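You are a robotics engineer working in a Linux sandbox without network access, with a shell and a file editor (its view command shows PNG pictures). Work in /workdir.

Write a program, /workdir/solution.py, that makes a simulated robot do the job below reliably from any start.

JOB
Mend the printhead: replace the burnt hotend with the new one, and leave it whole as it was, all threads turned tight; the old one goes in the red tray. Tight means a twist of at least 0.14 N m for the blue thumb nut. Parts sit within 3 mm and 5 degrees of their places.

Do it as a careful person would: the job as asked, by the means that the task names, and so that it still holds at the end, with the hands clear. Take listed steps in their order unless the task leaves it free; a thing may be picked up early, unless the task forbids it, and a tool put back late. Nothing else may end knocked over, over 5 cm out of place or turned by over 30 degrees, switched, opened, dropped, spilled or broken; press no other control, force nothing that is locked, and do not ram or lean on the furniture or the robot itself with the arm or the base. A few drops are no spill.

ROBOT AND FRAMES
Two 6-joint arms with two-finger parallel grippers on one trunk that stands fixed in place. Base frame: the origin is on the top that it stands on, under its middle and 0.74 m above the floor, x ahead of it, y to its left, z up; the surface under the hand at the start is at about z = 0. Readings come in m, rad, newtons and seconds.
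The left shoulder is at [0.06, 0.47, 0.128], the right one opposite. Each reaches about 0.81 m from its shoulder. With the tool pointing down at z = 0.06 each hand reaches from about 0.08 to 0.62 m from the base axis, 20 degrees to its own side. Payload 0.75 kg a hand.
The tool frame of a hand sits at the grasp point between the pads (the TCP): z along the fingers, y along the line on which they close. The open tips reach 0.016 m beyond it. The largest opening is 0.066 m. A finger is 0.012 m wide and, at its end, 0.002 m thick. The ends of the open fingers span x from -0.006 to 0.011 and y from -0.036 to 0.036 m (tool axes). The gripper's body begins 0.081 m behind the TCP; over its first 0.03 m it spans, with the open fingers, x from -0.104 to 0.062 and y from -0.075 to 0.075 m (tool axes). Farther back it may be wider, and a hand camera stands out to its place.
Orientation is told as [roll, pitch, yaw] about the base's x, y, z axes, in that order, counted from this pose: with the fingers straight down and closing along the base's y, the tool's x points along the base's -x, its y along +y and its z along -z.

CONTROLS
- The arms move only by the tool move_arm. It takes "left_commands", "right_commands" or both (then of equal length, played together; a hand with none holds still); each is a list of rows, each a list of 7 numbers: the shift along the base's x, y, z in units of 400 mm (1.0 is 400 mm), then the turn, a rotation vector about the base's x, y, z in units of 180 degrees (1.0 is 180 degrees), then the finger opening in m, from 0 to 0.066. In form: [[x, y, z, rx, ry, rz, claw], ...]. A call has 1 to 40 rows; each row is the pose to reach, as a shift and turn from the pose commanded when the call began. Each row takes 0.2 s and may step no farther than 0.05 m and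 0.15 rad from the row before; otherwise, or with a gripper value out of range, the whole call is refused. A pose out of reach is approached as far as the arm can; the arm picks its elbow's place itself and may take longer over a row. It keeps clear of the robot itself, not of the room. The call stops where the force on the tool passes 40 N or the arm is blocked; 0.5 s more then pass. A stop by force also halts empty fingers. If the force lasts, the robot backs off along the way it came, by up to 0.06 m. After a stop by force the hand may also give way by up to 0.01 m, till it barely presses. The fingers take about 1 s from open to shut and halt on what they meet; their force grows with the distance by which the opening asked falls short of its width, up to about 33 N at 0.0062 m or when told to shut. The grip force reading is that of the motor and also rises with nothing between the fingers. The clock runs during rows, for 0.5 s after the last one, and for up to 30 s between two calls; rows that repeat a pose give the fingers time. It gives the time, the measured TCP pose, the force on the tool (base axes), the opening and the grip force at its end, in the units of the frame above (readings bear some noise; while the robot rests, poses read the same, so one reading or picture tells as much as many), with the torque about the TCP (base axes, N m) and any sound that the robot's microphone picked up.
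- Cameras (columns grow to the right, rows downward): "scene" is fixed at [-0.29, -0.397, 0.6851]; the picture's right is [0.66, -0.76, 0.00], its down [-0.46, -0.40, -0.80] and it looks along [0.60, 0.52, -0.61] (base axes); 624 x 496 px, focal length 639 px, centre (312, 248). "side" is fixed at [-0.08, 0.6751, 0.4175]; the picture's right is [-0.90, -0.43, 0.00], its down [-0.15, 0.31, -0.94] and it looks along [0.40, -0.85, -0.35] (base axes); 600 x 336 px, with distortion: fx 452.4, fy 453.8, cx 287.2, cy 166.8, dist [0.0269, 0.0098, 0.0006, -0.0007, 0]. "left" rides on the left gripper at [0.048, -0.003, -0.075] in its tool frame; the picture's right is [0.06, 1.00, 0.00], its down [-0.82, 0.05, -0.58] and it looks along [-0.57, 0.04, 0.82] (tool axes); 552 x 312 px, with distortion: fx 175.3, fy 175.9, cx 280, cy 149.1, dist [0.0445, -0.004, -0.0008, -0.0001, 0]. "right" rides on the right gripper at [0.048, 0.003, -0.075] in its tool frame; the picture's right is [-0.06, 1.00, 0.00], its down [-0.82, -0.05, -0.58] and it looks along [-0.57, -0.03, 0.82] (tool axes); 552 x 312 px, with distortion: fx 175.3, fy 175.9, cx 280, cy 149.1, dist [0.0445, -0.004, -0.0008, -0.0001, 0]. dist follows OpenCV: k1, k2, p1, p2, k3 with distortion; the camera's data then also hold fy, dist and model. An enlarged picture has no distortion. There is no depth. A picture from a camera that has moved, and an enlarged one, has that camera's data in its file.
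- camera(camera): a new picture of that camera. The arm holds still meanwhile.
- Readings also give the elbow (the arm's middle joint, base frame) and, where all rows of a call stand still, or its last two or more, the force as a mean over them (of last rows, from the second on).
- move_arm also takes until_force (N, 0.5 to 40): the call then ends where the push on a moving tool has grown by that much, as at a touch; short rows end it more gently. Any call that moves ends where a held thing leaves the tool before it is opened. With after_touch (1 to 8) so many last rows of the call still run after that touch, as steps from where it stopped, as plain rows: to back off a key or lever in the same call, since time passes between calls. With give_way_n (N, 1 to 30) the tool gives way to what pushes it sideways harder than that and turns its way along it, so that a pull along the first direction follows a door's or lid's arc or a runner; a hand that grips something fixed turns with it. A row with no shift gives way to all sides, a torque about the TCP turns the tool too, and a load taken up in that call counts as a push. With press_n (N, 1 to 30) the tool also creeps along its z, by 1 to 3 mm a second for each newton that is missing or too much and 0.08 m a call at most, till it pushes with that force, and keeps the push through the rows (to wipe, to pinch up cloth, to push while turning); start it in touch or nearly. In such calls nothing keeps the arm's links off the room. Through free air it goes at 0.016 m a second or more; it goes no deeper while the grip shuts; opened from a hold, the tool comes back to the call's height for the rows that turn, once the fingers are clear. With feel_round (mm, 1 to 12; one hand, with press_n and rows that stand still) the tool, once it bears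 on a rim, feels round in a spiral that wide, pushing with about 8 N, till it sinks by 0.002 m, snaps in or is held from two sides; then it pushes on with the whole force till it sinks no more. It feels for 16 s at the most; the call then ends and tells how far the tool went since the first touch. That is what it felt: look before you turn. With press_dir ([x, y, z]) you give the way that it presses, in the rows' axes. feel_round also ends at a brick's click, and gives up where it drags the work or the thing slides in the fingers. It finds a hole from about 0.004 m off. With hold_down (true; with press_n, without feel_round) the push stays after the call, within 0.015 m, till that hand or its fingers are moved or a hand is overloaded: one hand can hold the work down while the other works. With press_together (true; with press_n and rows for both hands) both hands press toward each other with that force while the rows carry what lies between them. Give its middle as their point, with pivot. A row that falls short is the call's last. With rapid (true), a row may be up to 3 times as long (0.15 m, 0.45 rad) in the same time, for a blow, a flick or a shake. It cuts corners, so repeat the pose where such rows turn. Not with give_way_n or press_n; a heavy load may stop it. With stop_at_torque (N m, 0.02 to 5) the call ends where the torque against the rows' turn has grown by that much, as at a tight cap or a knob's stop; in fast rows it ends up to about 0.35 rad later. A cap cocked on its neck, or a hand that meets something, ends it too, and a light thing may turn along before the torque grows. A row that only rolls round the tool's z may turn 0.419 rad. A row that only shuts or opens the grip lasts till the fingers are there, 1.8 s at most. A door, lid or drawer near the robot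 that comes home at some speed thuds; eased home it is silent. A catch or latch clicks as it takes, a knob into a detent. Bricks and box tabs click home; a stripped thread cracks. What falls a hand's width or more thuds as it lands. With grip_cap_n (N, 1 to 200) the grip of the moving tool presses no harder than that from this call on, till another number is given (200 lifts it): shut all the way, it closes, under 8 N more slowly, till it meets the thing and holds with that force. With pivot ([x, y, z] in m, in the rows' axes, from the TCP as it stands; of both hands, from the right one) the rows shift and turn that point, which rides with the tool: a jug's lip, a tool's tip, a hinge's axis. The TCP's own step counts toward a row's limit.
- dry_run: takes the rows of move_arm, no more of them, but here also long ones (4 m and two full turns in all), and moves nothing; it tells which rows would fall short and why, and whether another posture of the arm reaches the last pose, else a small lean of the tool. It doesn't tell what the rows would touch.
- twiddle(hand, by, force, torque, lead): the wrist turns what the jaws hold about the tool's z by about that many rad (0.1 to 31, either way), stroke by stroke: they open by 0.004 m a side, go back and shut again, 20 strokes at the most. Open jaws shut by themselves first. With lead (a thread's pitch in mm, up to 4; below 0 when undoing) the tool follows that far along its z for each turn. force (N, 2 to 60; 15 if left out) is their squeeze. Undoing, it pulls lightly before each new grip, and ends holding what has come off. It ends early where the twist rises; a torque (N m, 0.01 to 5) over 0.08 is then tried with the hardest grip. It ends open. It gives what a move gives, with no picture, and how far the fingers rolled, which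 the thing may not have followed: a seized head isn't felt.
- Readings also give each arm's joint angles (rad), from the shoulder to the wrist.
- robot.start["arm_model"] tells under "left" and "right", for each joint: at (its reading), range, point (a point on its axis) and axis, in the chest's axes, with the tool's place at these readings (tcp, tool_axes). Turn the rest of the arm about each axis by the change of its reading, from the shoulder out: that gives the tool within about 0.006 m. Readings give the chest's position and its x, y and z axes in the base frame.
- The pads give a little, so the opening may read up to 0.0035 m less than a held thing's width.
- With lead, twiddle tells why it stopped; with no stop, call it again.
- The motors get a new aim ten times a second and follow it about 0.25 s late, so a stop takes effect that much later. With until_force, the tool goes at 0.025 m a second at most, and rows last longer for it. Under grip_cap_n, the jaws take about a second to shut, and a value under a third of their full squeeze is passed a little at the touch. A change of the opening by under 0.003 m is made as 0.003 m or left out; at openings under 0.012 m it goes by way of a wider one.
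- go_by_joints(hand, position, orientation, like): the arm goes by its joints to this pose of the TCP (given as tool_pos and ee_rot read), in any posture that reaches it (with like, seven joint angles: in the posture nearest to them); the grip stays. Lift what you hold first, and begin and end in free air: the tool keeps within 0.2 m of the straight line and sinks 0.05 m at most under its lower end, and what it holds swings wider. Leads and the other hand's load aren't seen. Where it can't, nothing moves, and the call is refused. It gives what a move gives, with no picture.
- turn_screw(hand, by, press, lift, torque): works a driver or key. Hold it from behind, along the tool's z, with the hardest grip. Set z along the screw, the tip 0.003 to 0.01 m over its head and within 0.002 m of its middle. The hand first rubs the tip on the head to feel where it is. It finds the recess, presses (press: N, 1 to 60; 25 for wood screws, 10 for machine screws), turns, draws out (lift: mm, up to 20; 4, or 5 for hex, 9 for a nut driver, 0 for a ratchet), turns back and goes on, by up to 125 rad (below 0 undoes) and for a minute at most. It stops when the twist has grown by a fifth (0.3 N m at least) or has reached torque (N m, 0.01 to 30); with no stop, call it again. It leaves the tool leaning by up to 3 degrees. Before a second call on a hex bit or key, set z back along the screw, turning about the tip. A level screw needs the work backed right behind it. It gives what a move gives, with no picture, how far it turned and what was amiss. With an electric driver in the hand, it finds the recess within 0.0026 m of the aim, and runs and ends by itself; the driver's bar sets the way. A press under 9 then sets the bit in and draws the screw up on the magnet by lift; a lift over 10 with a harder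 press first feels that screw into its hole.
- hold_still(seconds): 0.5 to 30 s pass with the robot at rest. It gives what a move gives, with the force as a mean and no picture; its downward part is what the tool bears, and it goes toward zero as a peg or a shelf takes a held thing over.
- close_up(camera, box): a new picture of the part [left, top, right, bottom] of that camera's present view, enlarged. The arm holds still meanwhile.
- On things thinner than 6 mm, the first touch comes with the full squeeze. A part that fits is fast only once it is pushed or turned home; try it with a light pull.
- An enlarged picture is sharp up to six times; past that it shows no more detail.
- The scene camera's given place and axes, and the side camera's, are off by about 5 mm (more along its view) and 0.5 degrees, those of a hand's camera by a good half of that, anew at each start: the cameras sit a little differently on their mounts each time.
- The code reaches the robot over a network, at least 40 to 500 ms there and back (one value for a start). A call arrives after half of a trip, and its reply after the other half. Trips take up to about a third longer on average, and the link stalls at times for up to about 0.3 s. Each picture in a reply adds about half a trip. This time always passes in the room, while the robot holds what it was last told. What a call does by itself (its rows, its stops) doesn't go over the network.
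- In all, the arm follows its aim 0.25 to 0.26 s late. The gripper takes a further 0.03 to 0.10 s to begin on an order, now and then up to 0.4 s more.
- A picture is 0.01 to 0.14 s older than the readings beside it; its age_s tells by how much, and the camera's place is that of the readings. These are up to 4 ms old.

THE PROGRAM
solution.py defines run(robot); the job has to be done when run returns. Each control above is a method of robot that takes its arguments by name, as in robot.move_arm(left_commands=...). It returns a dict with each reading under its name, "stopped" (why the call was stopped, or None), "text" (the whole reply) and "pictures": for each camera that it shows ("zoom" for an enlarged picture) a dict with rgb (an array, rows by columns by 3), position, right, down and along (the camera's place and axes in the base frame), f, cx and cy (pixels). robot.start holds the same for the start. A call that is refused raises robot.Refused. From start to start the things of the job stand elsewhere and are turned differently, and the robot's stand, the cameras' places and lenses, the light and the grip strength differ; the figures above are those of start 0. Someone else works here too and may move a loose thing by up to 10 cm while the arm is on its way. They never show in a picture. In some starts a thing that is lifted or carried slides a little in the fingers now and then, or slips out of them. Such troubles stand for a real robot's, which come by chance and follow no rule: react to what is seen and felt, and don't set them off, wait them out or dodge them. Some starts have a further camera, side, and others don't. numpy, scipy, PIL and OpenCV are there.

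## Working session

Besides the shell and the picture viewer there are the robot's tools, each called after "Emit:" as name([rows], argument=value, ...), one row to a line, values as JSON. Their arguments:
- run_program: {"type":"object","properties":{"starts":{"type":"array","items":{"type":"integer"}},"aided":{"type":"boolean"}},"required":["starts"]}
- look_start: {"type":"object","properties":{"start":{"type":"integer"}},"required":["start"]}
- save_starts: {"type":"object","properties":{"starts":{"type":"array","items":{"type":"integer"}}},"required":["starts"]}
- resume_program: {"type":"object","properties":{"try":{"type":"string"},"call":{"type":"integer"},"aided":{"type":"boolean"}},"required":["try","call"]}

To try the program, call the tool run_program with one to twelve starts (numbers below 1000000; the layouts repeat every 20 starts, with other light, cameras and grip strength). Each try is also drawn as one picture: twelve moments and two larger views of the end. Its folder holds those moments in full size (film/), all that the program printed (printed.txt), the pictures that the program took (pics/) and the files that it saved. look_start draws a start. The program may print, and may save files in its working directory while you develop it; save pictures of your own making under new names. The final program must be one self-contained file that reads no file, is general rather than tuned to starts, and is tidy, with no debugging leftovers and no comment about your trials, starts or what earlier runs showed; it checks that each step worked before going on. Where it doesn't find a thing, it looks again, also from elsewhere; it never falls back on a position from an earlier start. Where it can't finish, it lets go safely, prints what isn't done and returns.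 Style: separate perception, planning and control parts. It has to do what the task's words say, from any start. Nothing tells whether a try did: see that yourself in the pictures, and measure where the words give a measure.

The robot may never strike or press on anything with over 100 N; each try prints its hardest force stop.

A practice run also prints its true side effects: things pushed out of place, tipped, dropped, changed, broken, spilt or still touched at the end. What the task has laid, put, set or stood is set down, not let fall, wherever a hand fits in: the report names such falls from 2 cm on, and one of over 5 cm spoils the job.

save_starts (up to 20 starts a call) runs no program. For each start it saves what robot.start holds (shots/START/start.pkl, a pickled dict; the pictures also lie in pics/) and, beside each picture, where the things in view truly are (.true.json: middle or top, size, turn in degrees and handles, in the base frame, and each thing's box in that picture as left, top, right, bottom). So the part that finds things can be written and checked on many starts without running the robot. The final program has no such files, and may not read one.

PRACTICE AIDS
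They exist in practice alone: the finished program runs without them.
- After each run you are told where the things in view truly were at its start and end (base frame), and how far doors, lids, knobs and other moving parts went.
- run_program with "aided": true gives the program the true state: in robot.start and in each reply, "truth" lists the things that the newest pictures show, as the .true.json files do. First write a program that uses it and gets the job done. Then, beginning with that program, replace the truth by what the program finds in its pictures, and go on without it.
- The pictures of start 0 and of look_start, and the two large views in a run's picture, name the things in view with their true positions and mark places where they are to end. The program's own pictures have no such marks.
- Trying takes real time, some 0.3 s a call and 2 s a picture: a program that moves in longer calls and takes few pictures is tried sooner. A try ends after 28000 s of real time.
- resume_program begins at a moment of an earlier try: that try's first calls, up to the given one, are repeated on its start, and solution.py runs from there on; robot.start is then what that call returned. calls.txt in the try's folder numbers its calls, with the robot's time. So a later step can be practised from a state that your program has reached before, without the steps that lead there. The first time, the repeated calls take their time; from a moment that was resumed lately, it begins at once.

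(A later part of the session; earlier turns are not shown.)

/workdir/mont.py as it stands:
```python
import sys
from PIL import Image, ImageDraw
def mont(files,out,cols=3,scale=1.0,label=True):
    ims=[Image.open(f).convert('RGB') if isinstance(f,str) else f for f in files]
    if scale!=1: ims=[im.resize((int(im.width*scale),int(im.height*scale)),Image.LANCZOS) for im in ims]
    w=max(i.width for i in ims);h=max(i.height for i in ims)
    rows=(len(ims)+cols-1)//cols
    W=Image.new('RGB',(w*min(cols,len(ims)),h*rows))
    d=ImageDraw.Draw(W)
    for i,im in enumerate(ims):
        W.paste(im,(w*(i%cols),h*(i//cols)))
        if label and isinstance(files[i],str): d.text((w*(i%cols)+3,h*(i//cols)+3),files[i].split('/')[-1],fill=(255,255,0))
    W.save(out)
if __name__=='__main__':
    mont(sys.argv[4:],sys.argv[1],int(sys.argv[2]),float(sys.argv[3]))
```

```bash
cd /workdir; head -53 runs/003_start4/printed.txt | cut -c1-150; ls runs/003_start4/pics/*.png; python3 mont.py view/a.png 3 1 $(ls runs/003_start4/pics/05*.png)
```

```text
/workdir/runs/003_start4 True 2
arrive 3.9 [0.  2.1 6.7] [0.005, 0.007, -0.014] [1.6, -1.2, 2.6] [0.06, 0.03, -0.05] None
still 5.6 [0.2 2.4 5.6] [0.005, 0.007, -0.013] [0.0, 0.1, 1.2] [0.01, 0.0, -0.07] None
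0 1 6.6 [0.3 2.1 4.9] [0.007, 0.007, -0.012] [-0.4, 1.4, 1.2] [0.05, 0.06, -0.07] None
0 1 7.5 [0.4 2.1 3.4] [0.011, 0.009, -0.012] [-2.0, 4.7, 0.1] [-0.02, 0.0, 0.01] None
0 1 8.5 [0.1 2.3 1.3] [0.015, 0.012, -0.012] [-5.1, 9.3, -4.0] [-0.07, 0.0, 0.0] None
0 1 9.5 [0.6 2.5 1.1] [0.017, 0.014, -0.011] [-5.4, 11.2, -3.9] [-0.03, -0.03, 0.04] None
0 1 10.5 [2.6 2.5 0.9] [0.017, 0.012, -0.009] [-5.9, 10.5, -3.8] [-0.09, -0.04, 0.05] None
0 1 11.4 [4.2 2.4 1.2] [0.017, 0.012, -0.007] [-5.8, 10.4, -2.9] [-0.06, -0.04, 0.11] None
0 1 12.4 [5.6 2.8 1.4] [0.017, 0.012, -0.007] [-5.2, 8.9, -2.4] [0.02, 0.04, 0.09] None
0 -1 13.3 [5.9 2.8 1.5] [0.017, 0.012, -0.007] [-4.4, 7.6, -1.1] [0.06, 0.02, 0.07] None
0 -1 14.3 [6.1 2.3 1.4] [0.014, 0.012, -0.007] [-0.7, 0.3, 1.2] [0.06, 0.0, 0.02] None
0 -1 15.3 [6.1 2.3 1.4] [0.014, 0.012, -0.007] [2.9, -3.5, 2.1] [0.06, 0.02, -0.01] None
0 -1 16.2 [5.8 2.2 0.7] [0.016, 0.012, -0.007] [2.7, -3.8, 1.0] [0.05, -0.01, -0.11] None
0 -1 17.2 [ 4.6  2.2 -1.8] [0.018, 0.014, -0.009] [4.7, -8.2, 2.5] [0.08, 0.08, -0.08] None
0 -1 18.2 [ 3.4  1.8 -2.7] [0.021, 0.014, -0.009] [4.4, -8.2, 2.7] [0.06, 0.08, -0.09] None
0 -1 19.1 [ 1.4  2.  -5.9] [0.026, 0.017, -0.01] [5.2, -10.7, 2.6] [0.05, 0.04, -0.09] None
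1 1 20.1 [ 1.1  2.6 -7.5] [0.028, 0.017, -0.01] [6.2, -12.0, 2.3] [0.09, 0.04, -0.05] None
1 1 21.1 [ 0.6  3.7 -7.1] [0.028, 0.019, -0.011] [5.6, -11.8, 2.3] [0.08, 0.04, -0.04] None
1 1 22.0 [-0.1  5.1 -7.7] [0.03, 0.019, -0.011] [6.7, -11.9, 2.6] [0.03, 0.03, -0.04] None
1 1 23.0 [-1.   6.8 -6.6] [0.028, 0.019, -0.011] [5.9, -11.8, 2.5] [0.09, 0.02, -0.01] None
1 1 23.9 [-1.5  7.7 -6.9] [0.028, 0.019, -0.011] [5.3, -12.4, 3.5] [0.04, 0.01, 0.01] None
1 1 24.9 [-1.9  8.6 -7.2] [0.028, 0.018, -0.01] [6.2, -11.6, 2.9] [0.06, 0.04, 0.01] None
1 1 25.9 [-2.6 10.1 -7.4] [0.028, 0.018, -0.01] [5.2, -11.8, 2.5] [0.09, 0.02, 0.06] None
1 -1 26.8 [-2.9 10.7 -7.2] [0.03, 0.019, -0.01] [-0.1, -1.7, -1.7] [-0.07, -0.05, 0.01] None
1 -1 27.8 [-2.8 10.6 -6.2] [0.03, 0.019, -0.008] [-2.4, 6.1, -4.2] [-0.08, -0.04, 0.04] None
1 -1 28.7 [-2.4  9.6 -2.5] [0.024, 0.016, -0.011] [-3.9, 7.5, -3.3] [-0.09, -0.04, -0.03] None
1 -1 29.7 [-1.6  8.6  0.4] [0.017, 0.012, -0.01] [-5.2, 9.8, -3.6] [-0.07, -0.04, -0.04] None
1 -1 30.6 [-1.4  7.8  0.8] [0.017, 0.012, -0.01] [-4.4, 10.3, -4.7] [-0.1, -0.09, -0.09] None
1 -1 31.6 [-0.7  6.2  0.9] [0.017, 0.012, -0.01] [-5.2, 10.3, -3.2] [-0.07, -0.08, -0.07] None
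1 -1 32.6 [0.1 4.9 1.1] [0.017, 0.012, -0.01] [-5.6, 10.6, -3.9] [-0.07, -0.02, -0.08] None
2 1 33.8 [-0.8  4.3  2.5] [0.017, 0.012, -0.01] [-4.6, 10.9, -2.9] [-0.07, -0.04, -0.08] None
2 1 34.7 [-0.7  4.1  3.9] [0.017, 0.012, -0.01] [-5.1, 10.8, -3.9] [-0.08, -0.03, -0.06] None
2 1 35.9 [-0.8  4.3  5.9] [0.017, 0.012, -0.01] [-5.4, 10.2, -3.5] [-0.07, -0.02, -0.03] None
2 1 36.9 [-0.8  4.4  6.4] [0.018, 0.014, -0.01] [-5.3, 10.5, -4.6] [-0.12, -0.03, -0.06] None
2 1 37.8 [-0.7  4.4  8.2] [0.018, 0.012, -0.011] [-4.2, 10.6, -4.4] [-0.09, -0.02, -0.04] None
2 1 38.8 [-0.8  4.3 10.2] [0.018, 0.012, -0.011] [-5.1, 10.8, -4.9] [-0.05, -0.02, -0.05] None
2 1 39.8 [-0.9  4.  11.2] [0.018, 0.012, -0.011] [-5.2, 10.6, -4.5] [-0.11, -0.03, -0.06] None
2 -1 40.7 [-0.9  3.9 11.2] [0.018, 0.012, -0.011] [-2.7, 8.2, -1.4] [0.05, 0.06, -0.04] None
2 -1 41.7 [-0.3  2.7 11.3] [0.01, 0.009, -0.01] [-1.8, 1.8, 0.1] [0.06, 0.03, -0.07] None
2 -1 42.6 [0.2 2.  9.7] [0.009, 0.009, -0.01] [2.3, -3.7, 3.1] [0.08, 0.01, -0.05] None
2 -1 43.6 [0.2 1.7 8.8] [0.009, 0.009, -0.01] [1.2, -3.3, 3.2] [0.04, 0.0, -0.06] None
2 -1 44.6 [0.3 1.5 8.5] [0.007, 0.007, -0.01] [2.3, -2.1, 2.4] [0.06, 0.04, -0.03] None
2 -1 45.5 [0.  1.5 5.4] [0.008, 0.009, -0.01] [1.5, -3.7, 3.4] [0.06, 0.01, -0.09] None
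2 -1 46.5 [-0.2  1.8  1.5] [0.012, 0.01, -0.01] [2.6, -4.9, 2.8] [0.04, 0.0, -0.07] None
real 36.476572036743164
servo 47.5 [ 1.4  0.4 -2.9] [0.009, 0.003, -0.002] [4.5, -7.3, 2.5] [0.03, 0.08, -0.1] None
servo 48.5 [ 0.8 -0.8 -5.2] [0.005, 0.002, 0.005] [5.8, -10.6, 2.7] [0.08, 0.01, -0.08] None
servo 49.4 [-1.4  0.6 -4.1] [0.012, 0.005, 0.004] [2.4, -6.5, -0.4] [-0.06, -0.08, 0.02] None
servo 50.4 [-1.8  0.7 -1.7] [0.007, 0.004, 0.002] [-0.2, -0.7, -3.8] [0.0, -0.07, 0.09] None
servo 51.3 [-1.1 -0.9  2.4] [-0.004, 0.0, -0.003] [-1.4, 1.5, -3.5] [-0.05, -0.08, 0.07] None
servo 52.3 [-0.6 -2.7  2.1] [-0.012, -0.003, -0.003] [4.6, -12.4, 3.6] [0.08, 0.06, 0.04] None
[0.2367 0.0039 0.2475] [{'name': 'new hotend', 'centre': [0.22, 0.076, 0.023], 'size': [0.022, 0.022, 0.061], 'yaw': -7.0, 'tilt': 90, 'foot_top_z': [
runs/003_start4/pics/000_left.png
runs/003_start4/pics/000_right.png
runs/003_start4/pics/000_scene.png
runs/003_start4/pics/000_side.png
runs/003_start4/pics/061_left.png
runs/003_start4/pics/062_zoom.png
runs/003_start4/pics/063_zoom.png
runs/003_start4/pics/064_zoom.png
runs/003_start4/pics/067_left.png
runs/003_start4/pics/068_zoom.png
runs/003_start4/pics/069_zoom.pngls: cannot access 'runs/003_start4/pics/05*.png': No such file or directory
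Traceback (most recent call last):
  File "/workdir/mont.py", line 15, in <module>
    mont(sys.argv[4:],sys.argv[1],int(sys.argv[2]),float(sys.argv[3]))
    ~~~~^^^^^^^^^^^^^^^^^^^^^^^^^^^^^^^^^^^^^^^^^^^^^^^^^^^^^^^^^^^^^^
  File "/workdir/mont.py", line 6, in mont
    w=max(i.width for i in ims);h=max(i.height for i in ims)
ValueError: max() iterable argument is empty
```

View /workdir/view/a.png

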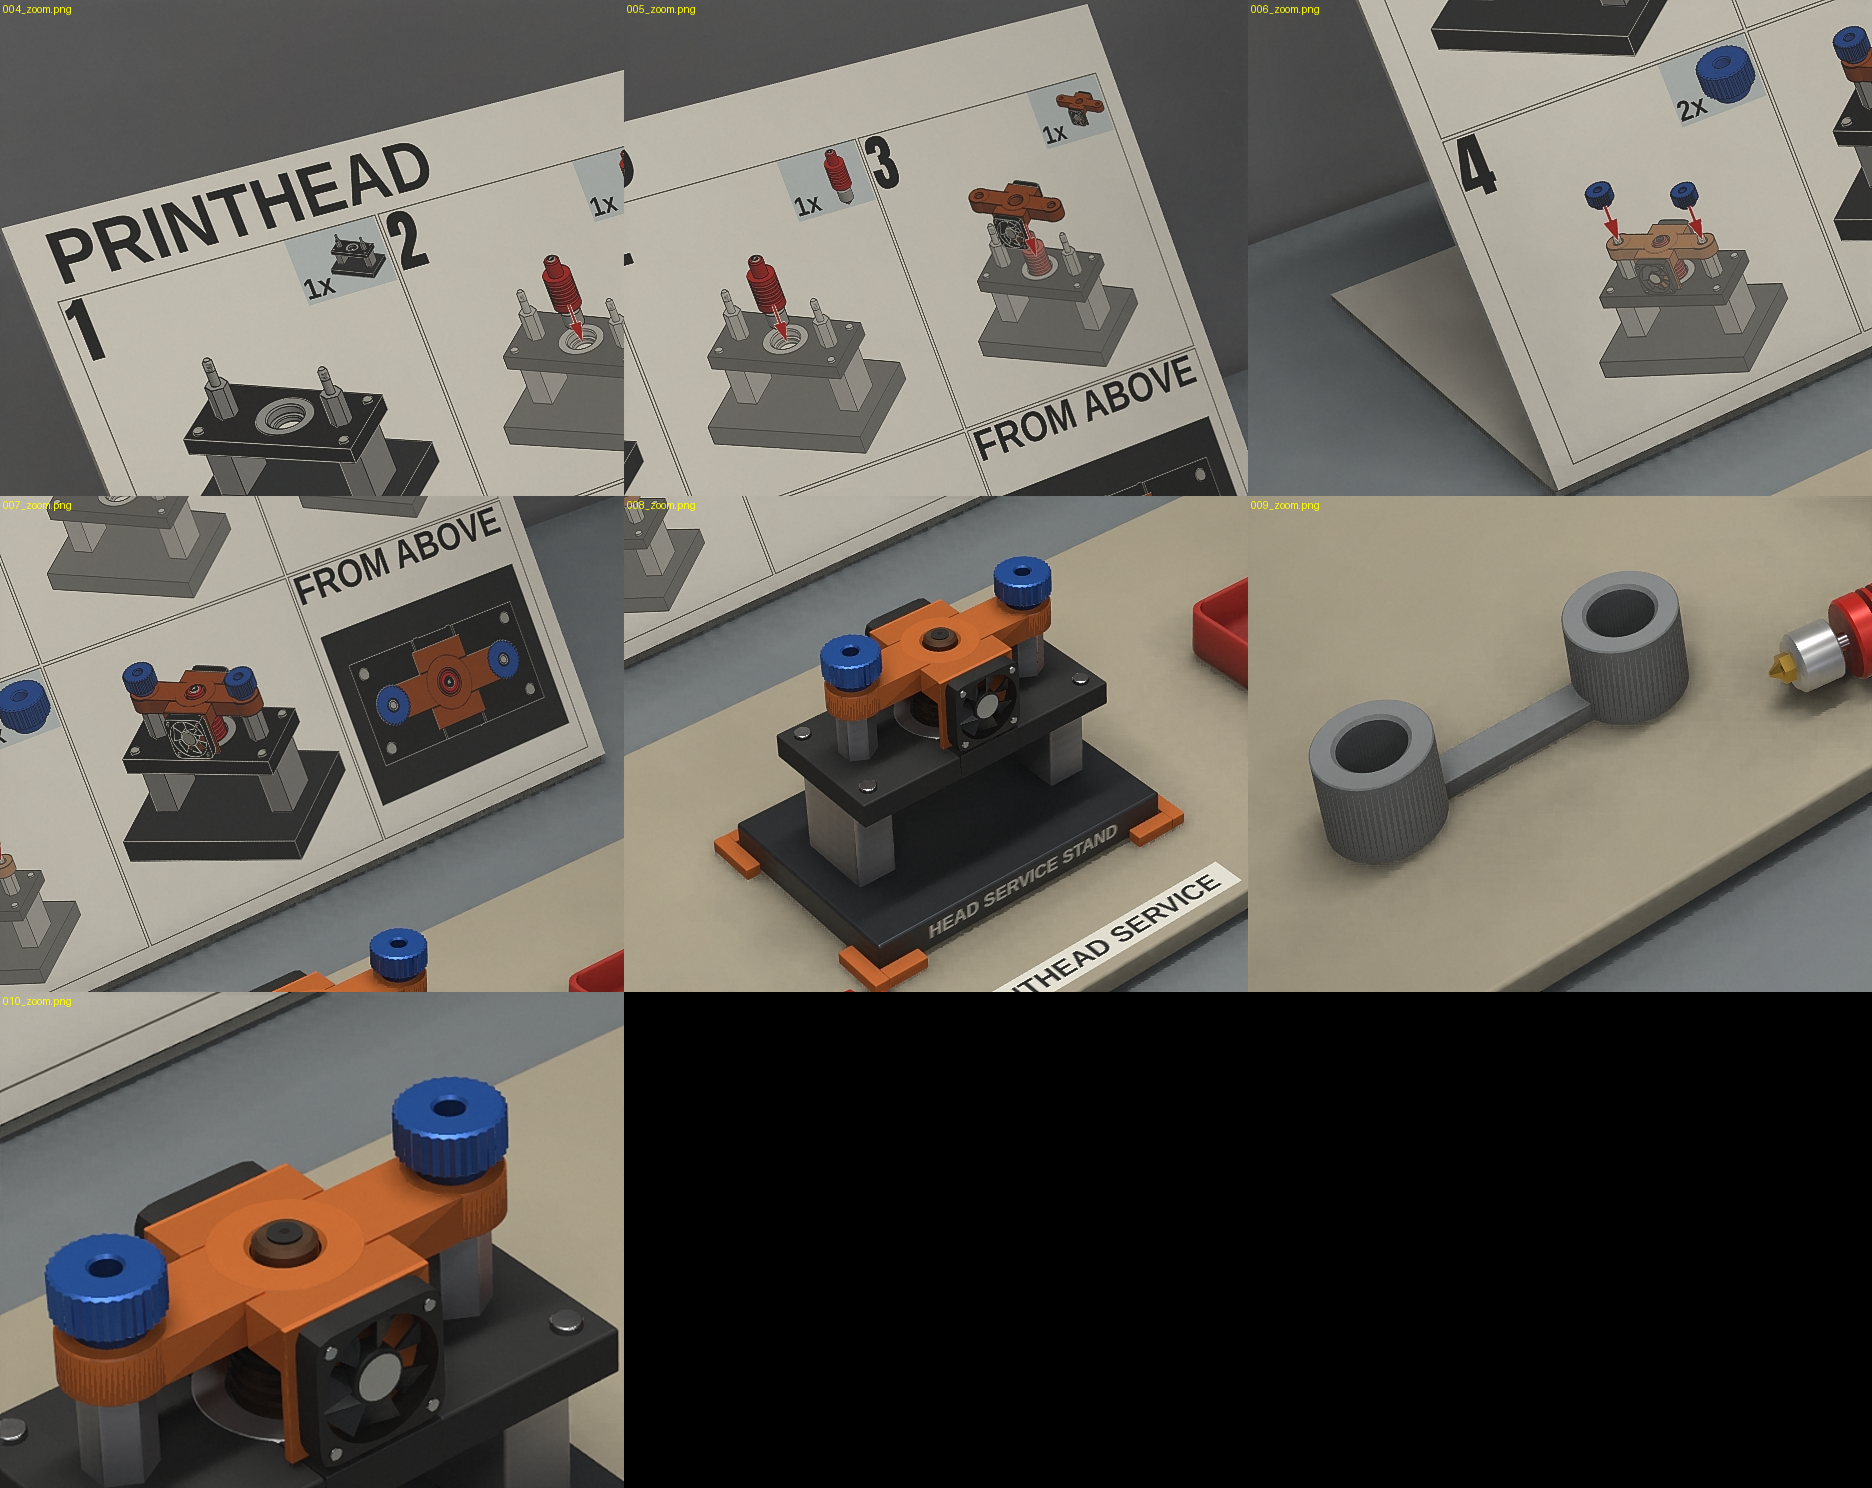

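```bash
cd /workdir; python3 mont.py view/a.png 3 1 $(ls runs/003_start4/pics/06*.png | head -6)
```

```text
(no output)
```

View /workdir/view/a.png

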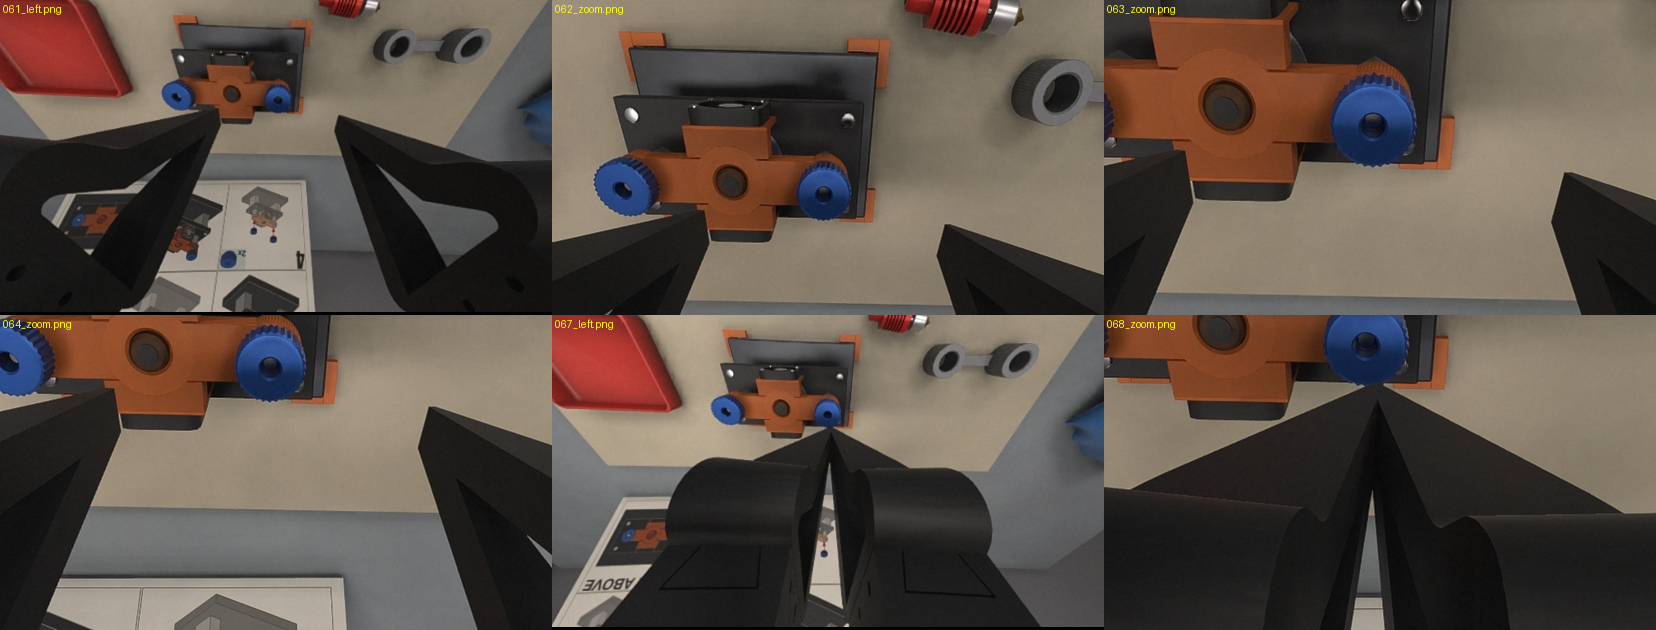

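```bash
mkdir -p /workdir/dev; cd /workdir; cat > dev/kin.py <<'E'
import numpy as np, pickle
from scipy.spatial.transform import Rotation as Rot
R0=np.diag([-1.,1,-1])
J=[0,1,3,4,5,6]
def rot(v): return Rot.from_rotvec(v).as_matrix()
def rvec(R): return Rot.from_matrix(R).as_rotvec()
def pose(r,h):
    return np.array(r[h+'_tool_pos']), Rot.from_euler('xyz',r[h+'_ee_rot']).as_matrix()@R0
class Kin:
    def __init__(s,start,h):
        m=start['arm_model'][h]
        s.at=np.array(m['at'])[J]; s.pt=np.array(m['point'])[J]+[0,0,0.128]
        s.ax=np.array(m['axis'])[J]; s.ax/=np.linalg.norm(s.ax,axis=1)[:,None]
        s.p=np.array(m['tcp'])+[0,0,0.128]; U,_,V=np.linalg.svd(np.array(m['tool_axes']).T); s.R=U@V
    def fk(s,q):
        R=np.eye(3);t=np.zeros(3);A=[];P=[]
        for a,p,d in zip(s.ax,s.pt,q-s.at):
            A.append(R@a);P.append(R@p+t)
            Ri=rot(a*d); t=R@(p-Ri@p)+t; R=R@Ri
        p=R@s.p+t
        A=np.array(A);P=np.array(P)
        return p,R@s.R,np.vstack([np.cross(A,p-P).T,A.T])
    def ik(s,p,R,q):
        q=q.copy()
        for i in range(50):
            p1,R1,Jm=s.fk(q); e=np.r_[p-p1,rvec(R@R1.T)]
            if np.abs(e).max()<1e-7: break
            d=np.linalg.solve(Jm.T@Jm+1e-7*np.eye(6),Jm.T@e); q+=d/max(1,np.abs(d).max()/0.3)
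        return q
class Log:
    def __init__(s,robot):
        s.r=robot; s.start=robot.start; s.Refused=robot.Refused; s.log=[('start',{},s.strip(robot.start))]
    def strip(s,r):
        r=dict(r); r['pictures']={k:{a:b for a,b in p.items() if a!='rgb'} for k,p in r.get('pictures',{}).items()}; return r
    def __getattr__(s,n):
        f=getattr(s.r,n)
        def g(**k):
            r=f(**k); s.log.append((n,k,s.strip(r))); return r
        return g
    def save(s,extra=None): pickle.dump((s.log,extra),open('log.pkl','wb'))
E
cat > solution.py <<'E'
import sys; sys.path.insert(0,'/workdir/dev')
from kin import *
def run(robot):
    robot=Log(robot); rng=np.random.default_rng(0)
    H=('left','right'); K={h:Kin(robot.start,h) for h in H}
    cmd={h:K[h].at.copy() for h in H}; rec=[]
    def go(seqs):
        args={}
        for h,seq in seqs.items():
            p0,Ra,_=K[h].fk(cmd[h]); rows=[]
            for q in seq:
                p,R,_=K[h].fk(q); rows.append([float(x) for x in (*((p-p0)/0.4),*(rvec(R@Ra.T)/np.pi),0.066)])
            cmd[h]=seq[-1].copy(); args[h+'_commands']=rows
        r=robot.move_arm(**args); rec.append(({h:np.array(s) for h,s in seqs.items()},robot.strip(r))); return r
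    base={'left':K['left'].ik(np.array([0.26,0.10,0.17]),R0,cmd['left']),'right':K['right'].ik(np.array([0.26,-0.14,0.17]),R0,cmd['right'])}
    go({h:[cmd[h]+(base[h]-cmd[h])*i/8 for i in range(1,9)] for h in H})
    sc=np.array([0.004,0.005,0.005,0.008,0.008,0.008])
    d={h:rng.choice([-1,1],6) for h in H}
    for i in range(70):
        s={}
        for h in H:
            off=cmd[h]-base[h]
            d[h]=np.where(np.abs(off)>4.5*sc,-np.sign(off),d[h])
            s[h]=[cmd[h]+d[h]*sc*rng.uniform(0.2,1.2,6)]
        go(s)
    for i in range(20):
        s={}
        for h in H:
            q=base[h]+rng.normal(size=6)*sc
            amp=np.array([0.012,0.02,0.02,0.02,0.02,0.02])*1.3
            n=10
            s[h]=[q+amp*(-1)**k*(1-k/n) for k in range(n+1)]
        go(s)
    print(robot.dry_run(left_commands=[[1,0,0,0,0,0,0.066]])['text'])
    print(robot.dry_run(left_commands=[[0.1,0,0,0,0,0,0.066]])['text'])
    robot.save(rec)
E
```

```text
(no output)
```

Emit:
run_program(starts=[4,5,6])

```text
start 4: the program crashed; ended at 72 s after 72 calls; force stops 0; side effects: none; picture: runs/004_start4/film.png
truly, at the start (base frame, m): new hotend middle [0.22, 0.076, 0.023], turned -7.0 degrees; orange fan cover middle [0.285, -0.03, 0.087], turned -90.0 degrees; blue thumb nut middle [0.285, 0.008, 0.108], turned -90.0 degrees; blue thumb nut middle [0.285, -0.068, 0.108], turned -90.0 degrees; burnt hotend middle [0.285, -0.03, 0.074], turned -90.0 degrees; head scrap top [0.27, -0.235, 0.016], turned -90.0 degrees; printhead middle [0.285, -0.03, 0.06], turned -90.0 degrees; red tray middle [0.27, -0.235, 0.024], turned -90.0 degrees; printhead kit board middle [0.3, -0.03, 0.019], turned -90.0 degrees; leaflet middle [0.574, -0.145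, 0.133], turned -88.0 degrees; blue cloth middle [0.314, 0.415, 0.023], its own corners [[0.237, 0.438, 0.001], [0.244, 0.326, 0.007], [0.391, 0.449, 0.001], [0.298, 0.476, 0.018]], 21% lying open
truly, at the end (base frame, m): new hotend middle [0.22, 0.076, 0.023], turned -7.0 degrees; orange fan cover middle [0.285, -0.03, 0.087], turned -90.0 degrees; blue thumb nut middle [0.285, 0.008, 0.108], turned -90.0 degrees; blue thumb nut middle [0.285, -0.068, 0.108], turned -90.0 degrees; burnt hotend middle [0.285, -0.03, 0.074], turned -90.0 degrees; head scrap top [0.27, -0.235, 0.016], turned -90.0 degrees; printhead middle [0.285, -0.03, 0.06], turned -90.0 degrees; red tray middle [0.27, -0.235, 0.024], turned -90.0 degrees; printhead kit board middle [0.3, -0.03, 0.019], turned -90.0 degrees; leaflet middle [0.574, -0.145, 0.133], turned -88.0 degrees; blue cloth middle [0.314, 0.415, 0.023], its own corners [[0.237, 0.438, 0.001], [0.244, 0.326, 0.007], [0.391, 0.449, 0.001], [0.298, 0.476, 0.018]], 21% lying open
Traceback (most recent call last):
  File "solution.py", line 33, in run
    go(s)
    ~~^^^
  File "solution.py", line 14, in go
    r=robot.move_arm(**args); rec.append(({h:np.array(s) for h,s in seqs.items()},robot.strip(r))); return r
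  File "/workdir/dev/kin.py", line 38, in g
    r=f(**k); s.log.append((n,k,s.strip(r))); return r
Refused: row 2 steps farther than a row can; nothing moved

start 5: the program crashed; ended at 66 s after 72 calls; force stops 0; side effects: none; picture: runs/004_start5/film.png
truly, at the start (base frame, m): new hotend middle [0.221, 0.197, 0.023], turned -46.0 degrees; orange fan cover middle [0.235, 0.07, 0.087], turned -90.0 degrees; blue thumb nut middle [0.235, 0.108, 0.108], turned -90.0 degrees; blue thumb nut middle [0.235, 0.032, 0.108], turned -90.0 degrees; burnt hotend middle [0.235, 0.07, 0.074], turned -90.0 degrees; head scrap top [0.22, -0.135, 0.016], turned -90.0 degrees; printhead middle [0.235, 0.07, 0.06], turned -90.0 degrees; red tray middle [0.22, -0.135, 0.024], turned -90.0 degrees; printhead kit board middle [0.25, 0.07, 0.019], turned -90.0 degrees; leaflet middle [0.515, 0.052, 0.133], turned -99.0 degrees; blue cloth middle [0.264, 0.515, 0.023], its own corners [[0.187, 0.539, 0.001], [0.194, 0.426, 0.007], [0.341, 0.549, 0.001], [0.248, 0.576, 0.018]], 21% lying open
truly, at the end (base frame, m): new hotend middle [0.221, 0.197, 0.023], turned -46.0 degrees; orange fan cover middle [0.235, 0.07, 0.087], turned -90.0 degrees; blue thumb nut middle [0.235, 0.108, 0.108], turned -90.0 degrees; blue thumb nut middle [0.235, 0.032, 0.108], turned -90.0 degrees; burnt hotend middle [0.235, 0.07, 0.074], turned -90.0 degrees; head scrap top [0.22, -0.135, 0.016], turned -90.0 degrees; printhead middle [0.235, 0.07, 0.06], turned -90.0 degrees; red tray middle [0.22, -0.135, 0.024], turned -90.0 degrees; printhead kit board middle [0.25, 0.07, 0.019], turned -90.0 degrees; leaflet middle [0.515, 0.052, 0.133], turned -99.0 degrees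; blue cloth middle [0.264, 0.515, 0.023], its own corners [[0.187, 0.539, 0.001], [0.194, 0.426, 0.007], [0.341, 0.549, 0.001], [0.248, 0.576, 0.018]], 21% lying open
Traceback (most recent call last):
  File "solution.py", line 33, in run
    go(s)
    ~~^^^
  File "solution.py", line 14, in go
    r=robot.move_arm(**args); rec.append(({h:np.array(s) for h,s in seqs.items()},robot.strip(r))); return r
  File "/workdir/dev/kin.py", line 38, in g
    r=f(**k); s.log.append((n,k,s.strip(r))); return r
Refused: row 2 steps farther than a row can; nothing moved

start 6: the program crashed; ended at 59 s after 72 calls; force stops 0; side effects: none; picture: runs/004_start6/film.png
truly, at the start (base frame, m): new hotend middle [0.24, 0.217, 0.025], turned -98.0 degrees; orange fan cover middle [0.285, 0.02, 0.087], turned -90.0 degrees; blue thumb nut middle [0.285, 0.058, 0.108], turned -90.0 degrees; blue thumb nut middle [0.285, -0.018, 0.108], turned -90.0 degrees; burnt hotend middle [0.285, 0.02, 0.074], turned -90.0 degrees; head scrap top [0.27, -0.185, 0.016], turned -90.0 degrees; red tray middle [0.27, -0.185, 0.024], turned -90.0 degrees; printhead middle [0.285, 0.02, 0.06], turned -90.0 degrees; printhead kit board middle [0.3, 0.02, 0.019], turned -90.0 degrees; leaflet middle [0.576, -0.108, 0.133], turned -99.0 degrees; blue cloth middle [0.314, 0.465, 0.023], its own corners [[0.237, 0.488, 0.001], [0.244, 0.376, 0.007], [0.391, 0.499, 0.001], [0.298, 0.526, 0.018]], 21% lying open
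truly, at the end (base frame, m): new hotend middle [0.24, 0.217, 0.025], turned -98.0 degrees; orange fan cover middle [0.285, 0.02, 0.087], turned -90.0 degrees; blue thumb nut middle [0.285, 0.058, 0.108], turned -90.0 degrees; blue thumb nut middle [0.285, -0.018, 0.108], turned -90.0 degrees; burnt hotend middle [0.285, 0.02, 0.074], turned -90.0 degrees; head scrap top [0.27, -0.185, 0.016], turned -90.0 degrees; red tray middle [0.27, -0.185, 0.024], turned -90.0 degrees; printhead middle [0.285, 0.02, 0.06], turned -90.0 degrees; printhead kit board middle [0.3, 0.02, 0.019], turned -90.0 degrees; leaflet middle [0.576, -0.108, 0.133], turned -99.0 degrees; blue cloth middle [0.314, 0.465, 0.023], its own corners [[0.237, 0.488, 0.001], [0.244, 0.376, 0.007], [0.391, 0.499, 0.001], [0.298, 0.526, 0.018]], 21% lying open
Traceback (most recent call last):
  File "solution.py", line 33, in run
    go(s)
    ~~^^^
  File "solution.py", line 14, in go
    r=robot.move_arm(**args); rec.append(({h:np.array(s) for h,s in seqs.items()},robot.strip(r))); return r
  File "/workdir/dev/kin.py", line 38, in g
    r=f(**k); s.log.append((n,k,s.strip(r))); return r
Refused: row 2 steps farther than a row can; nothing moved
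```

```bash
cd /workdir; ls runs; cat runs/*start6/printed.txt | head -20
```

```text
002_start4
003_start4
004_start4
004_start5
004_start6
Traceback (most recent call last):
  File "solution.py", line 33, in run
    go(s)
    ~~^^^
  File "solution.py", line 14, in go
    r=robot.move_arm(**args); rec.append(({h:np.array(s) for h,s in seqs.items()},robot.strip(r))); return r
  File "/workdir/dev/kin.py", line 38, in g
    r=f(**k); s.log.append((n,k,s.strip(r))); return r
Refused: row 2 steps farther than a row can; nothing moved
```

```bash
cd /workdir; python3 - <<'E'
s=open('solution.py').read()
s=s.replace("amp=np.array([0.012,0.02,0.02,0.02,0.02,0.02])*1.3","robot.save(rec); amp=np.array([0.014,0.022,-0.022,0.02,0.02,0.02])")
open('solution.py','w').write(s)
E
cat dev/kin.py >/dev/null
```

```text
(no output)
```

Emit:
run_program(starts=[4,5], aided=true)

```text
start 4: the program ran to its end; ended at 131 s after 93 calls; force stops 0; side effects: none; picture: runs/005_start4/film.png
truly, at the start (base frame, m): new hotend middle [0.22, 0.076, 0.023], turned -7.0 degrees; orange fan cover middle [0.285, -0.03, 0.087], turned -90.0 degrees; blue thumb nut middle [0.285, 0.008, 0.108], turned -90.0 degrees; blue thumb nut middle [0.285, -0.068, 0.108], turned -90.0 degrees; burnt hotend middle [0.285, -0.03, 0.074], turned -90.0 degrees; head scrap top [0.27, -0.235, 0.016], turned -90.0 degrees; printhead middle [0.285, -0.03, 0.06], turned -90.0 degrees; red tray middle [0.27, -0.235, 0.024], turned -90.0 degrees; printhead kit board middle [0.3, -0.03, 0.019], turned -90.0 degrees; leaflet middle [0.574, -0.145, 0.133], turned -88.0 degrees; blue cloth middle [0.314, 0.415, 0.023], its own corners [[0.237, 0.438, 0.001], [0.244, 0.326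, 0.007], [0.391, 0.449, 0.001], [0.298, 0.476, 0.018]], 21% lying open
truly, at the end (base frame, m): new hotend middle [0.22, 0.076, 0.023], turned -7.0 degrees; orange fan cover middle [0.285, -0.03, 0.087], turned -90.0 degrees; blue thumb nut middle [0.285, 0.008, 0.108], turned -90.0 degrees; blue thumb nut middle [0.285, -0.068, 0.108], turned -90.0 degrees; burnt hotend middle [0.285, -0.03, 0.074], turned -90.0 degrees; head scrap top [0.27, -0.235, 0.016], turned -90.0 degrees; red tray middle [0.27, -0.235, 0.024], turned -90.0 degrees; printhead middle [0.285, -0.03, 0.06], turned -90.0 degrees; printhead kit board middle [0.3, -0.03, 0.019], turned -90.0 degrees; leaflet middle [0.574, -0.145, 0.133], turned -88.0 degrees; blue cloth middle [0.314, 0.415, 0.023], its own corners [[0.237, 0.438, 0.001], [0.244, 0.326, 0.007], [0.391, 0.449, 0.001], [0.298, 0.476, 0.018]], 21% lying open
left hand would fall short: row 1 (row 1: the arm is stretched; short by 0.186 m and 0.0 rad; no clear posture reaches the last pose from here)
every row is in reach

start 5: the program ran to its end; ended at 124 s after 93 calls; force stops 0; side effects: none; picture: runs/005_start5/film.png
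truly, at the start (base frame, m): new hotend middle [0.221, 0.197, 0.023], turned -46.0 degrees; orange fan cover middle [0.235, 0.07, 0.087], turned -90.0 degrees; blue thumb nut middle [0.235, 0.108, 0.108], turned -90.0 degrees; blue thumb nut middle [0.235, 0.032, 0.108], turned -90.0 degrees; burnt hotend middle [0.235, 0.07, 0.074], turned -90.0 degrees; head scrap top [0.22, -0.135, 0.016], turned -90.0 degrees; printhead middle [0.235, 0.07, 0.06], turned -90.0 degrees; red tray middle [0.22, -0.135, 0.024], turned -90.0 degrees; printhead kit board middle [0.25, 0.07, 0.019], turned -90.0 degrees; leaflet middle [0.515, 0.052, 0.133], turned -99.0 degrees; blue cloth middle [0.264, 0.515, 0.023], its own corners [[0.187, 0.539, 0.001], [0.194, 0.426, 0.007], [0.341, 0.549, 0.001], [0.248, 0.576, 0.018]], 21% lying open
truly, at the end (base frame, m): new hotend middle [0.221, 0.197, 0.023], turned -46.0 degrees; orange fan cover middle [0.235, 0.07, 0.087], turned -90.0 degrees; blue thumb nut middle [0.235, 0.108, 0.108], turned -90.0 degrees; blue thumb nut middle [0.235, 0.032, 0.108], turned -90.0 degrees; burnt hotend middle [0.235, 0.07, 0.074], turned -90.0 degrees; head scrap top [0.22, -0.135, 0.016], turned -90.0 degrees; printhead middle [0.235, 0.07, 0.06], turned -90.0 degrees; red tray middle [0.22, -0.135, 0.024], turned -90.0 degrees; printhead kit board middle [0.25, 0.07, 0.019], turned -90.0 degrees; leaflet middle [0.515, 0.052, 0.133], turned -99.0 degrees; blue cloth middle [0.264, 0.515, 0.023], its own corners [[0.187, 0.539, 0.001], [0.194, 0.426, 0.007], [0.341, 0.549, 0.001], [0.248, 0.576, 0.018]], 21% lying open
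left hand would fall short: row 1 (row 1: the arm is stretched; short by 0.186 m and 0.0 rad; no clear posture reaches the last pose from here)
every row is in reach
```

```bash
cd /workdir; cat > dev/an1.py <<'E'
import sys; sys.path.insert(0,'/workdir/dev')
from kin import *
np.set_printoptions(precision=1,suppress=True,linewidth=200)
from PIL import Image, ImageDraw
W=Image.new('RGB',(1800,1200),'white'); D=ImageDraw.Draw(W); row=0
for f in sys.argv[1:]:
    log,rec=pickle.load(open(f+'/log.pkl','rb')); st=log[0][2]
    for h in ('left','right'):
        K=Kin(st,h); Q=[];C=[];E=[]
        for s,r in rec:
            q=np.array(r[h+'_joint angles'])[J]; p,R=pose(r,h); p1,R1,_=K.fk(q); E.append(np.r_[p-p1,rvec(R@R1.T)])
            Q.append(K.ik(p,R,q)); C.append(s[h][-1])
        Q=np.array(Q);C=np.array(C);E=np.array(E)
        print(f,h,'fk err',np.abs(E).max(0)*1000)
        e=(Q-C)*1000
        print(' sweep min',e[1:71].min(0),'max',e[1:71].max(0)); print(' dither mean',e[71:].mean(0),'std',e[71:].std(0))
        for j in range(6):
            c=(C[:,j]-C[1:71,j].mean())*1000; 
            ox=150+300*j; oy=150+300*row
            D.line([ox-140,oy,ox+140,oy],fill='gray')
            for k in range(-30,31,10): D.line([ox-145,oy-4*k,ox-140,oy-4*k],fill='gray')
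            sx=130/np.abs(c[1:71]).max()
            pts=[(ox+c[i]*sx,oy-e[i,j]*4) for i in range(1,71)]
            D.line(pts,fill='blue')
            for i in range(71,len(c)): D.ellipse([ox+c[i]*sx-2,oy-e[i,j]*4-2,ox+c[i]*sx+2,oy-e[i,j]*4+2],fill='red')
        row+=1
W.resize((1350,900),Image.LANCZOS).save('view/a.png')
E
python3 dev/an1.py runs/005_start4 runs/005_start5; tail -12 runs/005_start4/printed.txt
```

```text
runs/005_start4 left fk err [0.6 0.5 0.8 2.3 2.8 2.1]
 sweep min [ -6.4 -25.1  -1.1 -11.7  -6.1 -10.7] max [ 8.9  4.7 22.5  3.8  7.  11.3]
 dither mean [ 1.7 -7.3  7.2 -4.6  1.7  2.2] std [0.8 1.7 1.3 1.1 2.3 1.2]
runs/005_start4 right fk err [0.7 0.8 0.8 2.6 2.3 3.1]
 sweep min [ -7.6 -15.9  -6.3 -12.8  -7.9  -8.1] max [11.5 11.5 18.1  3.8  7.  12.3]
 dither mean [ 3.9 -1.8  7.5 -4.  -1.8  3.5] std [1.2 1.6 1.6 1.8 2.5 1.7]
runs/005_start5 left fk err [0.5 0.7 1.  2.8 2.5 2.4]
 sweep min [ -7.6 -16.9   0.  -10.7 -12.9  -6.4] max [11.  13.3 19.8  3.   4.9 11.8]
 dither mean [ 2.   0.8  9.3 -4.5 -1.4  1.7] std [1.  2.2 2.1 1.  2.1 2. ]
runs/005_start5 right fk err [0.5 0.6 0.8 3.6 1.9 3.2]
 sweep min [ -9.7 -25.2  -4.2  -4.9  -4.5 -10.8] max [ 9.   2.1 18.7  8.8 10.2  9.9]
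 dither mean [  0.8 -10.8   7.1   1.6   2.1  -0.2] std [1.3 1.6 1.7 1.2 2.5 1.4]
left hand would fall short: row 1 (row 1: the arm is stretched; short by 0.186 m and 0.0 rad; no clear posture reaches the last pose from here)
every row is in reach
```

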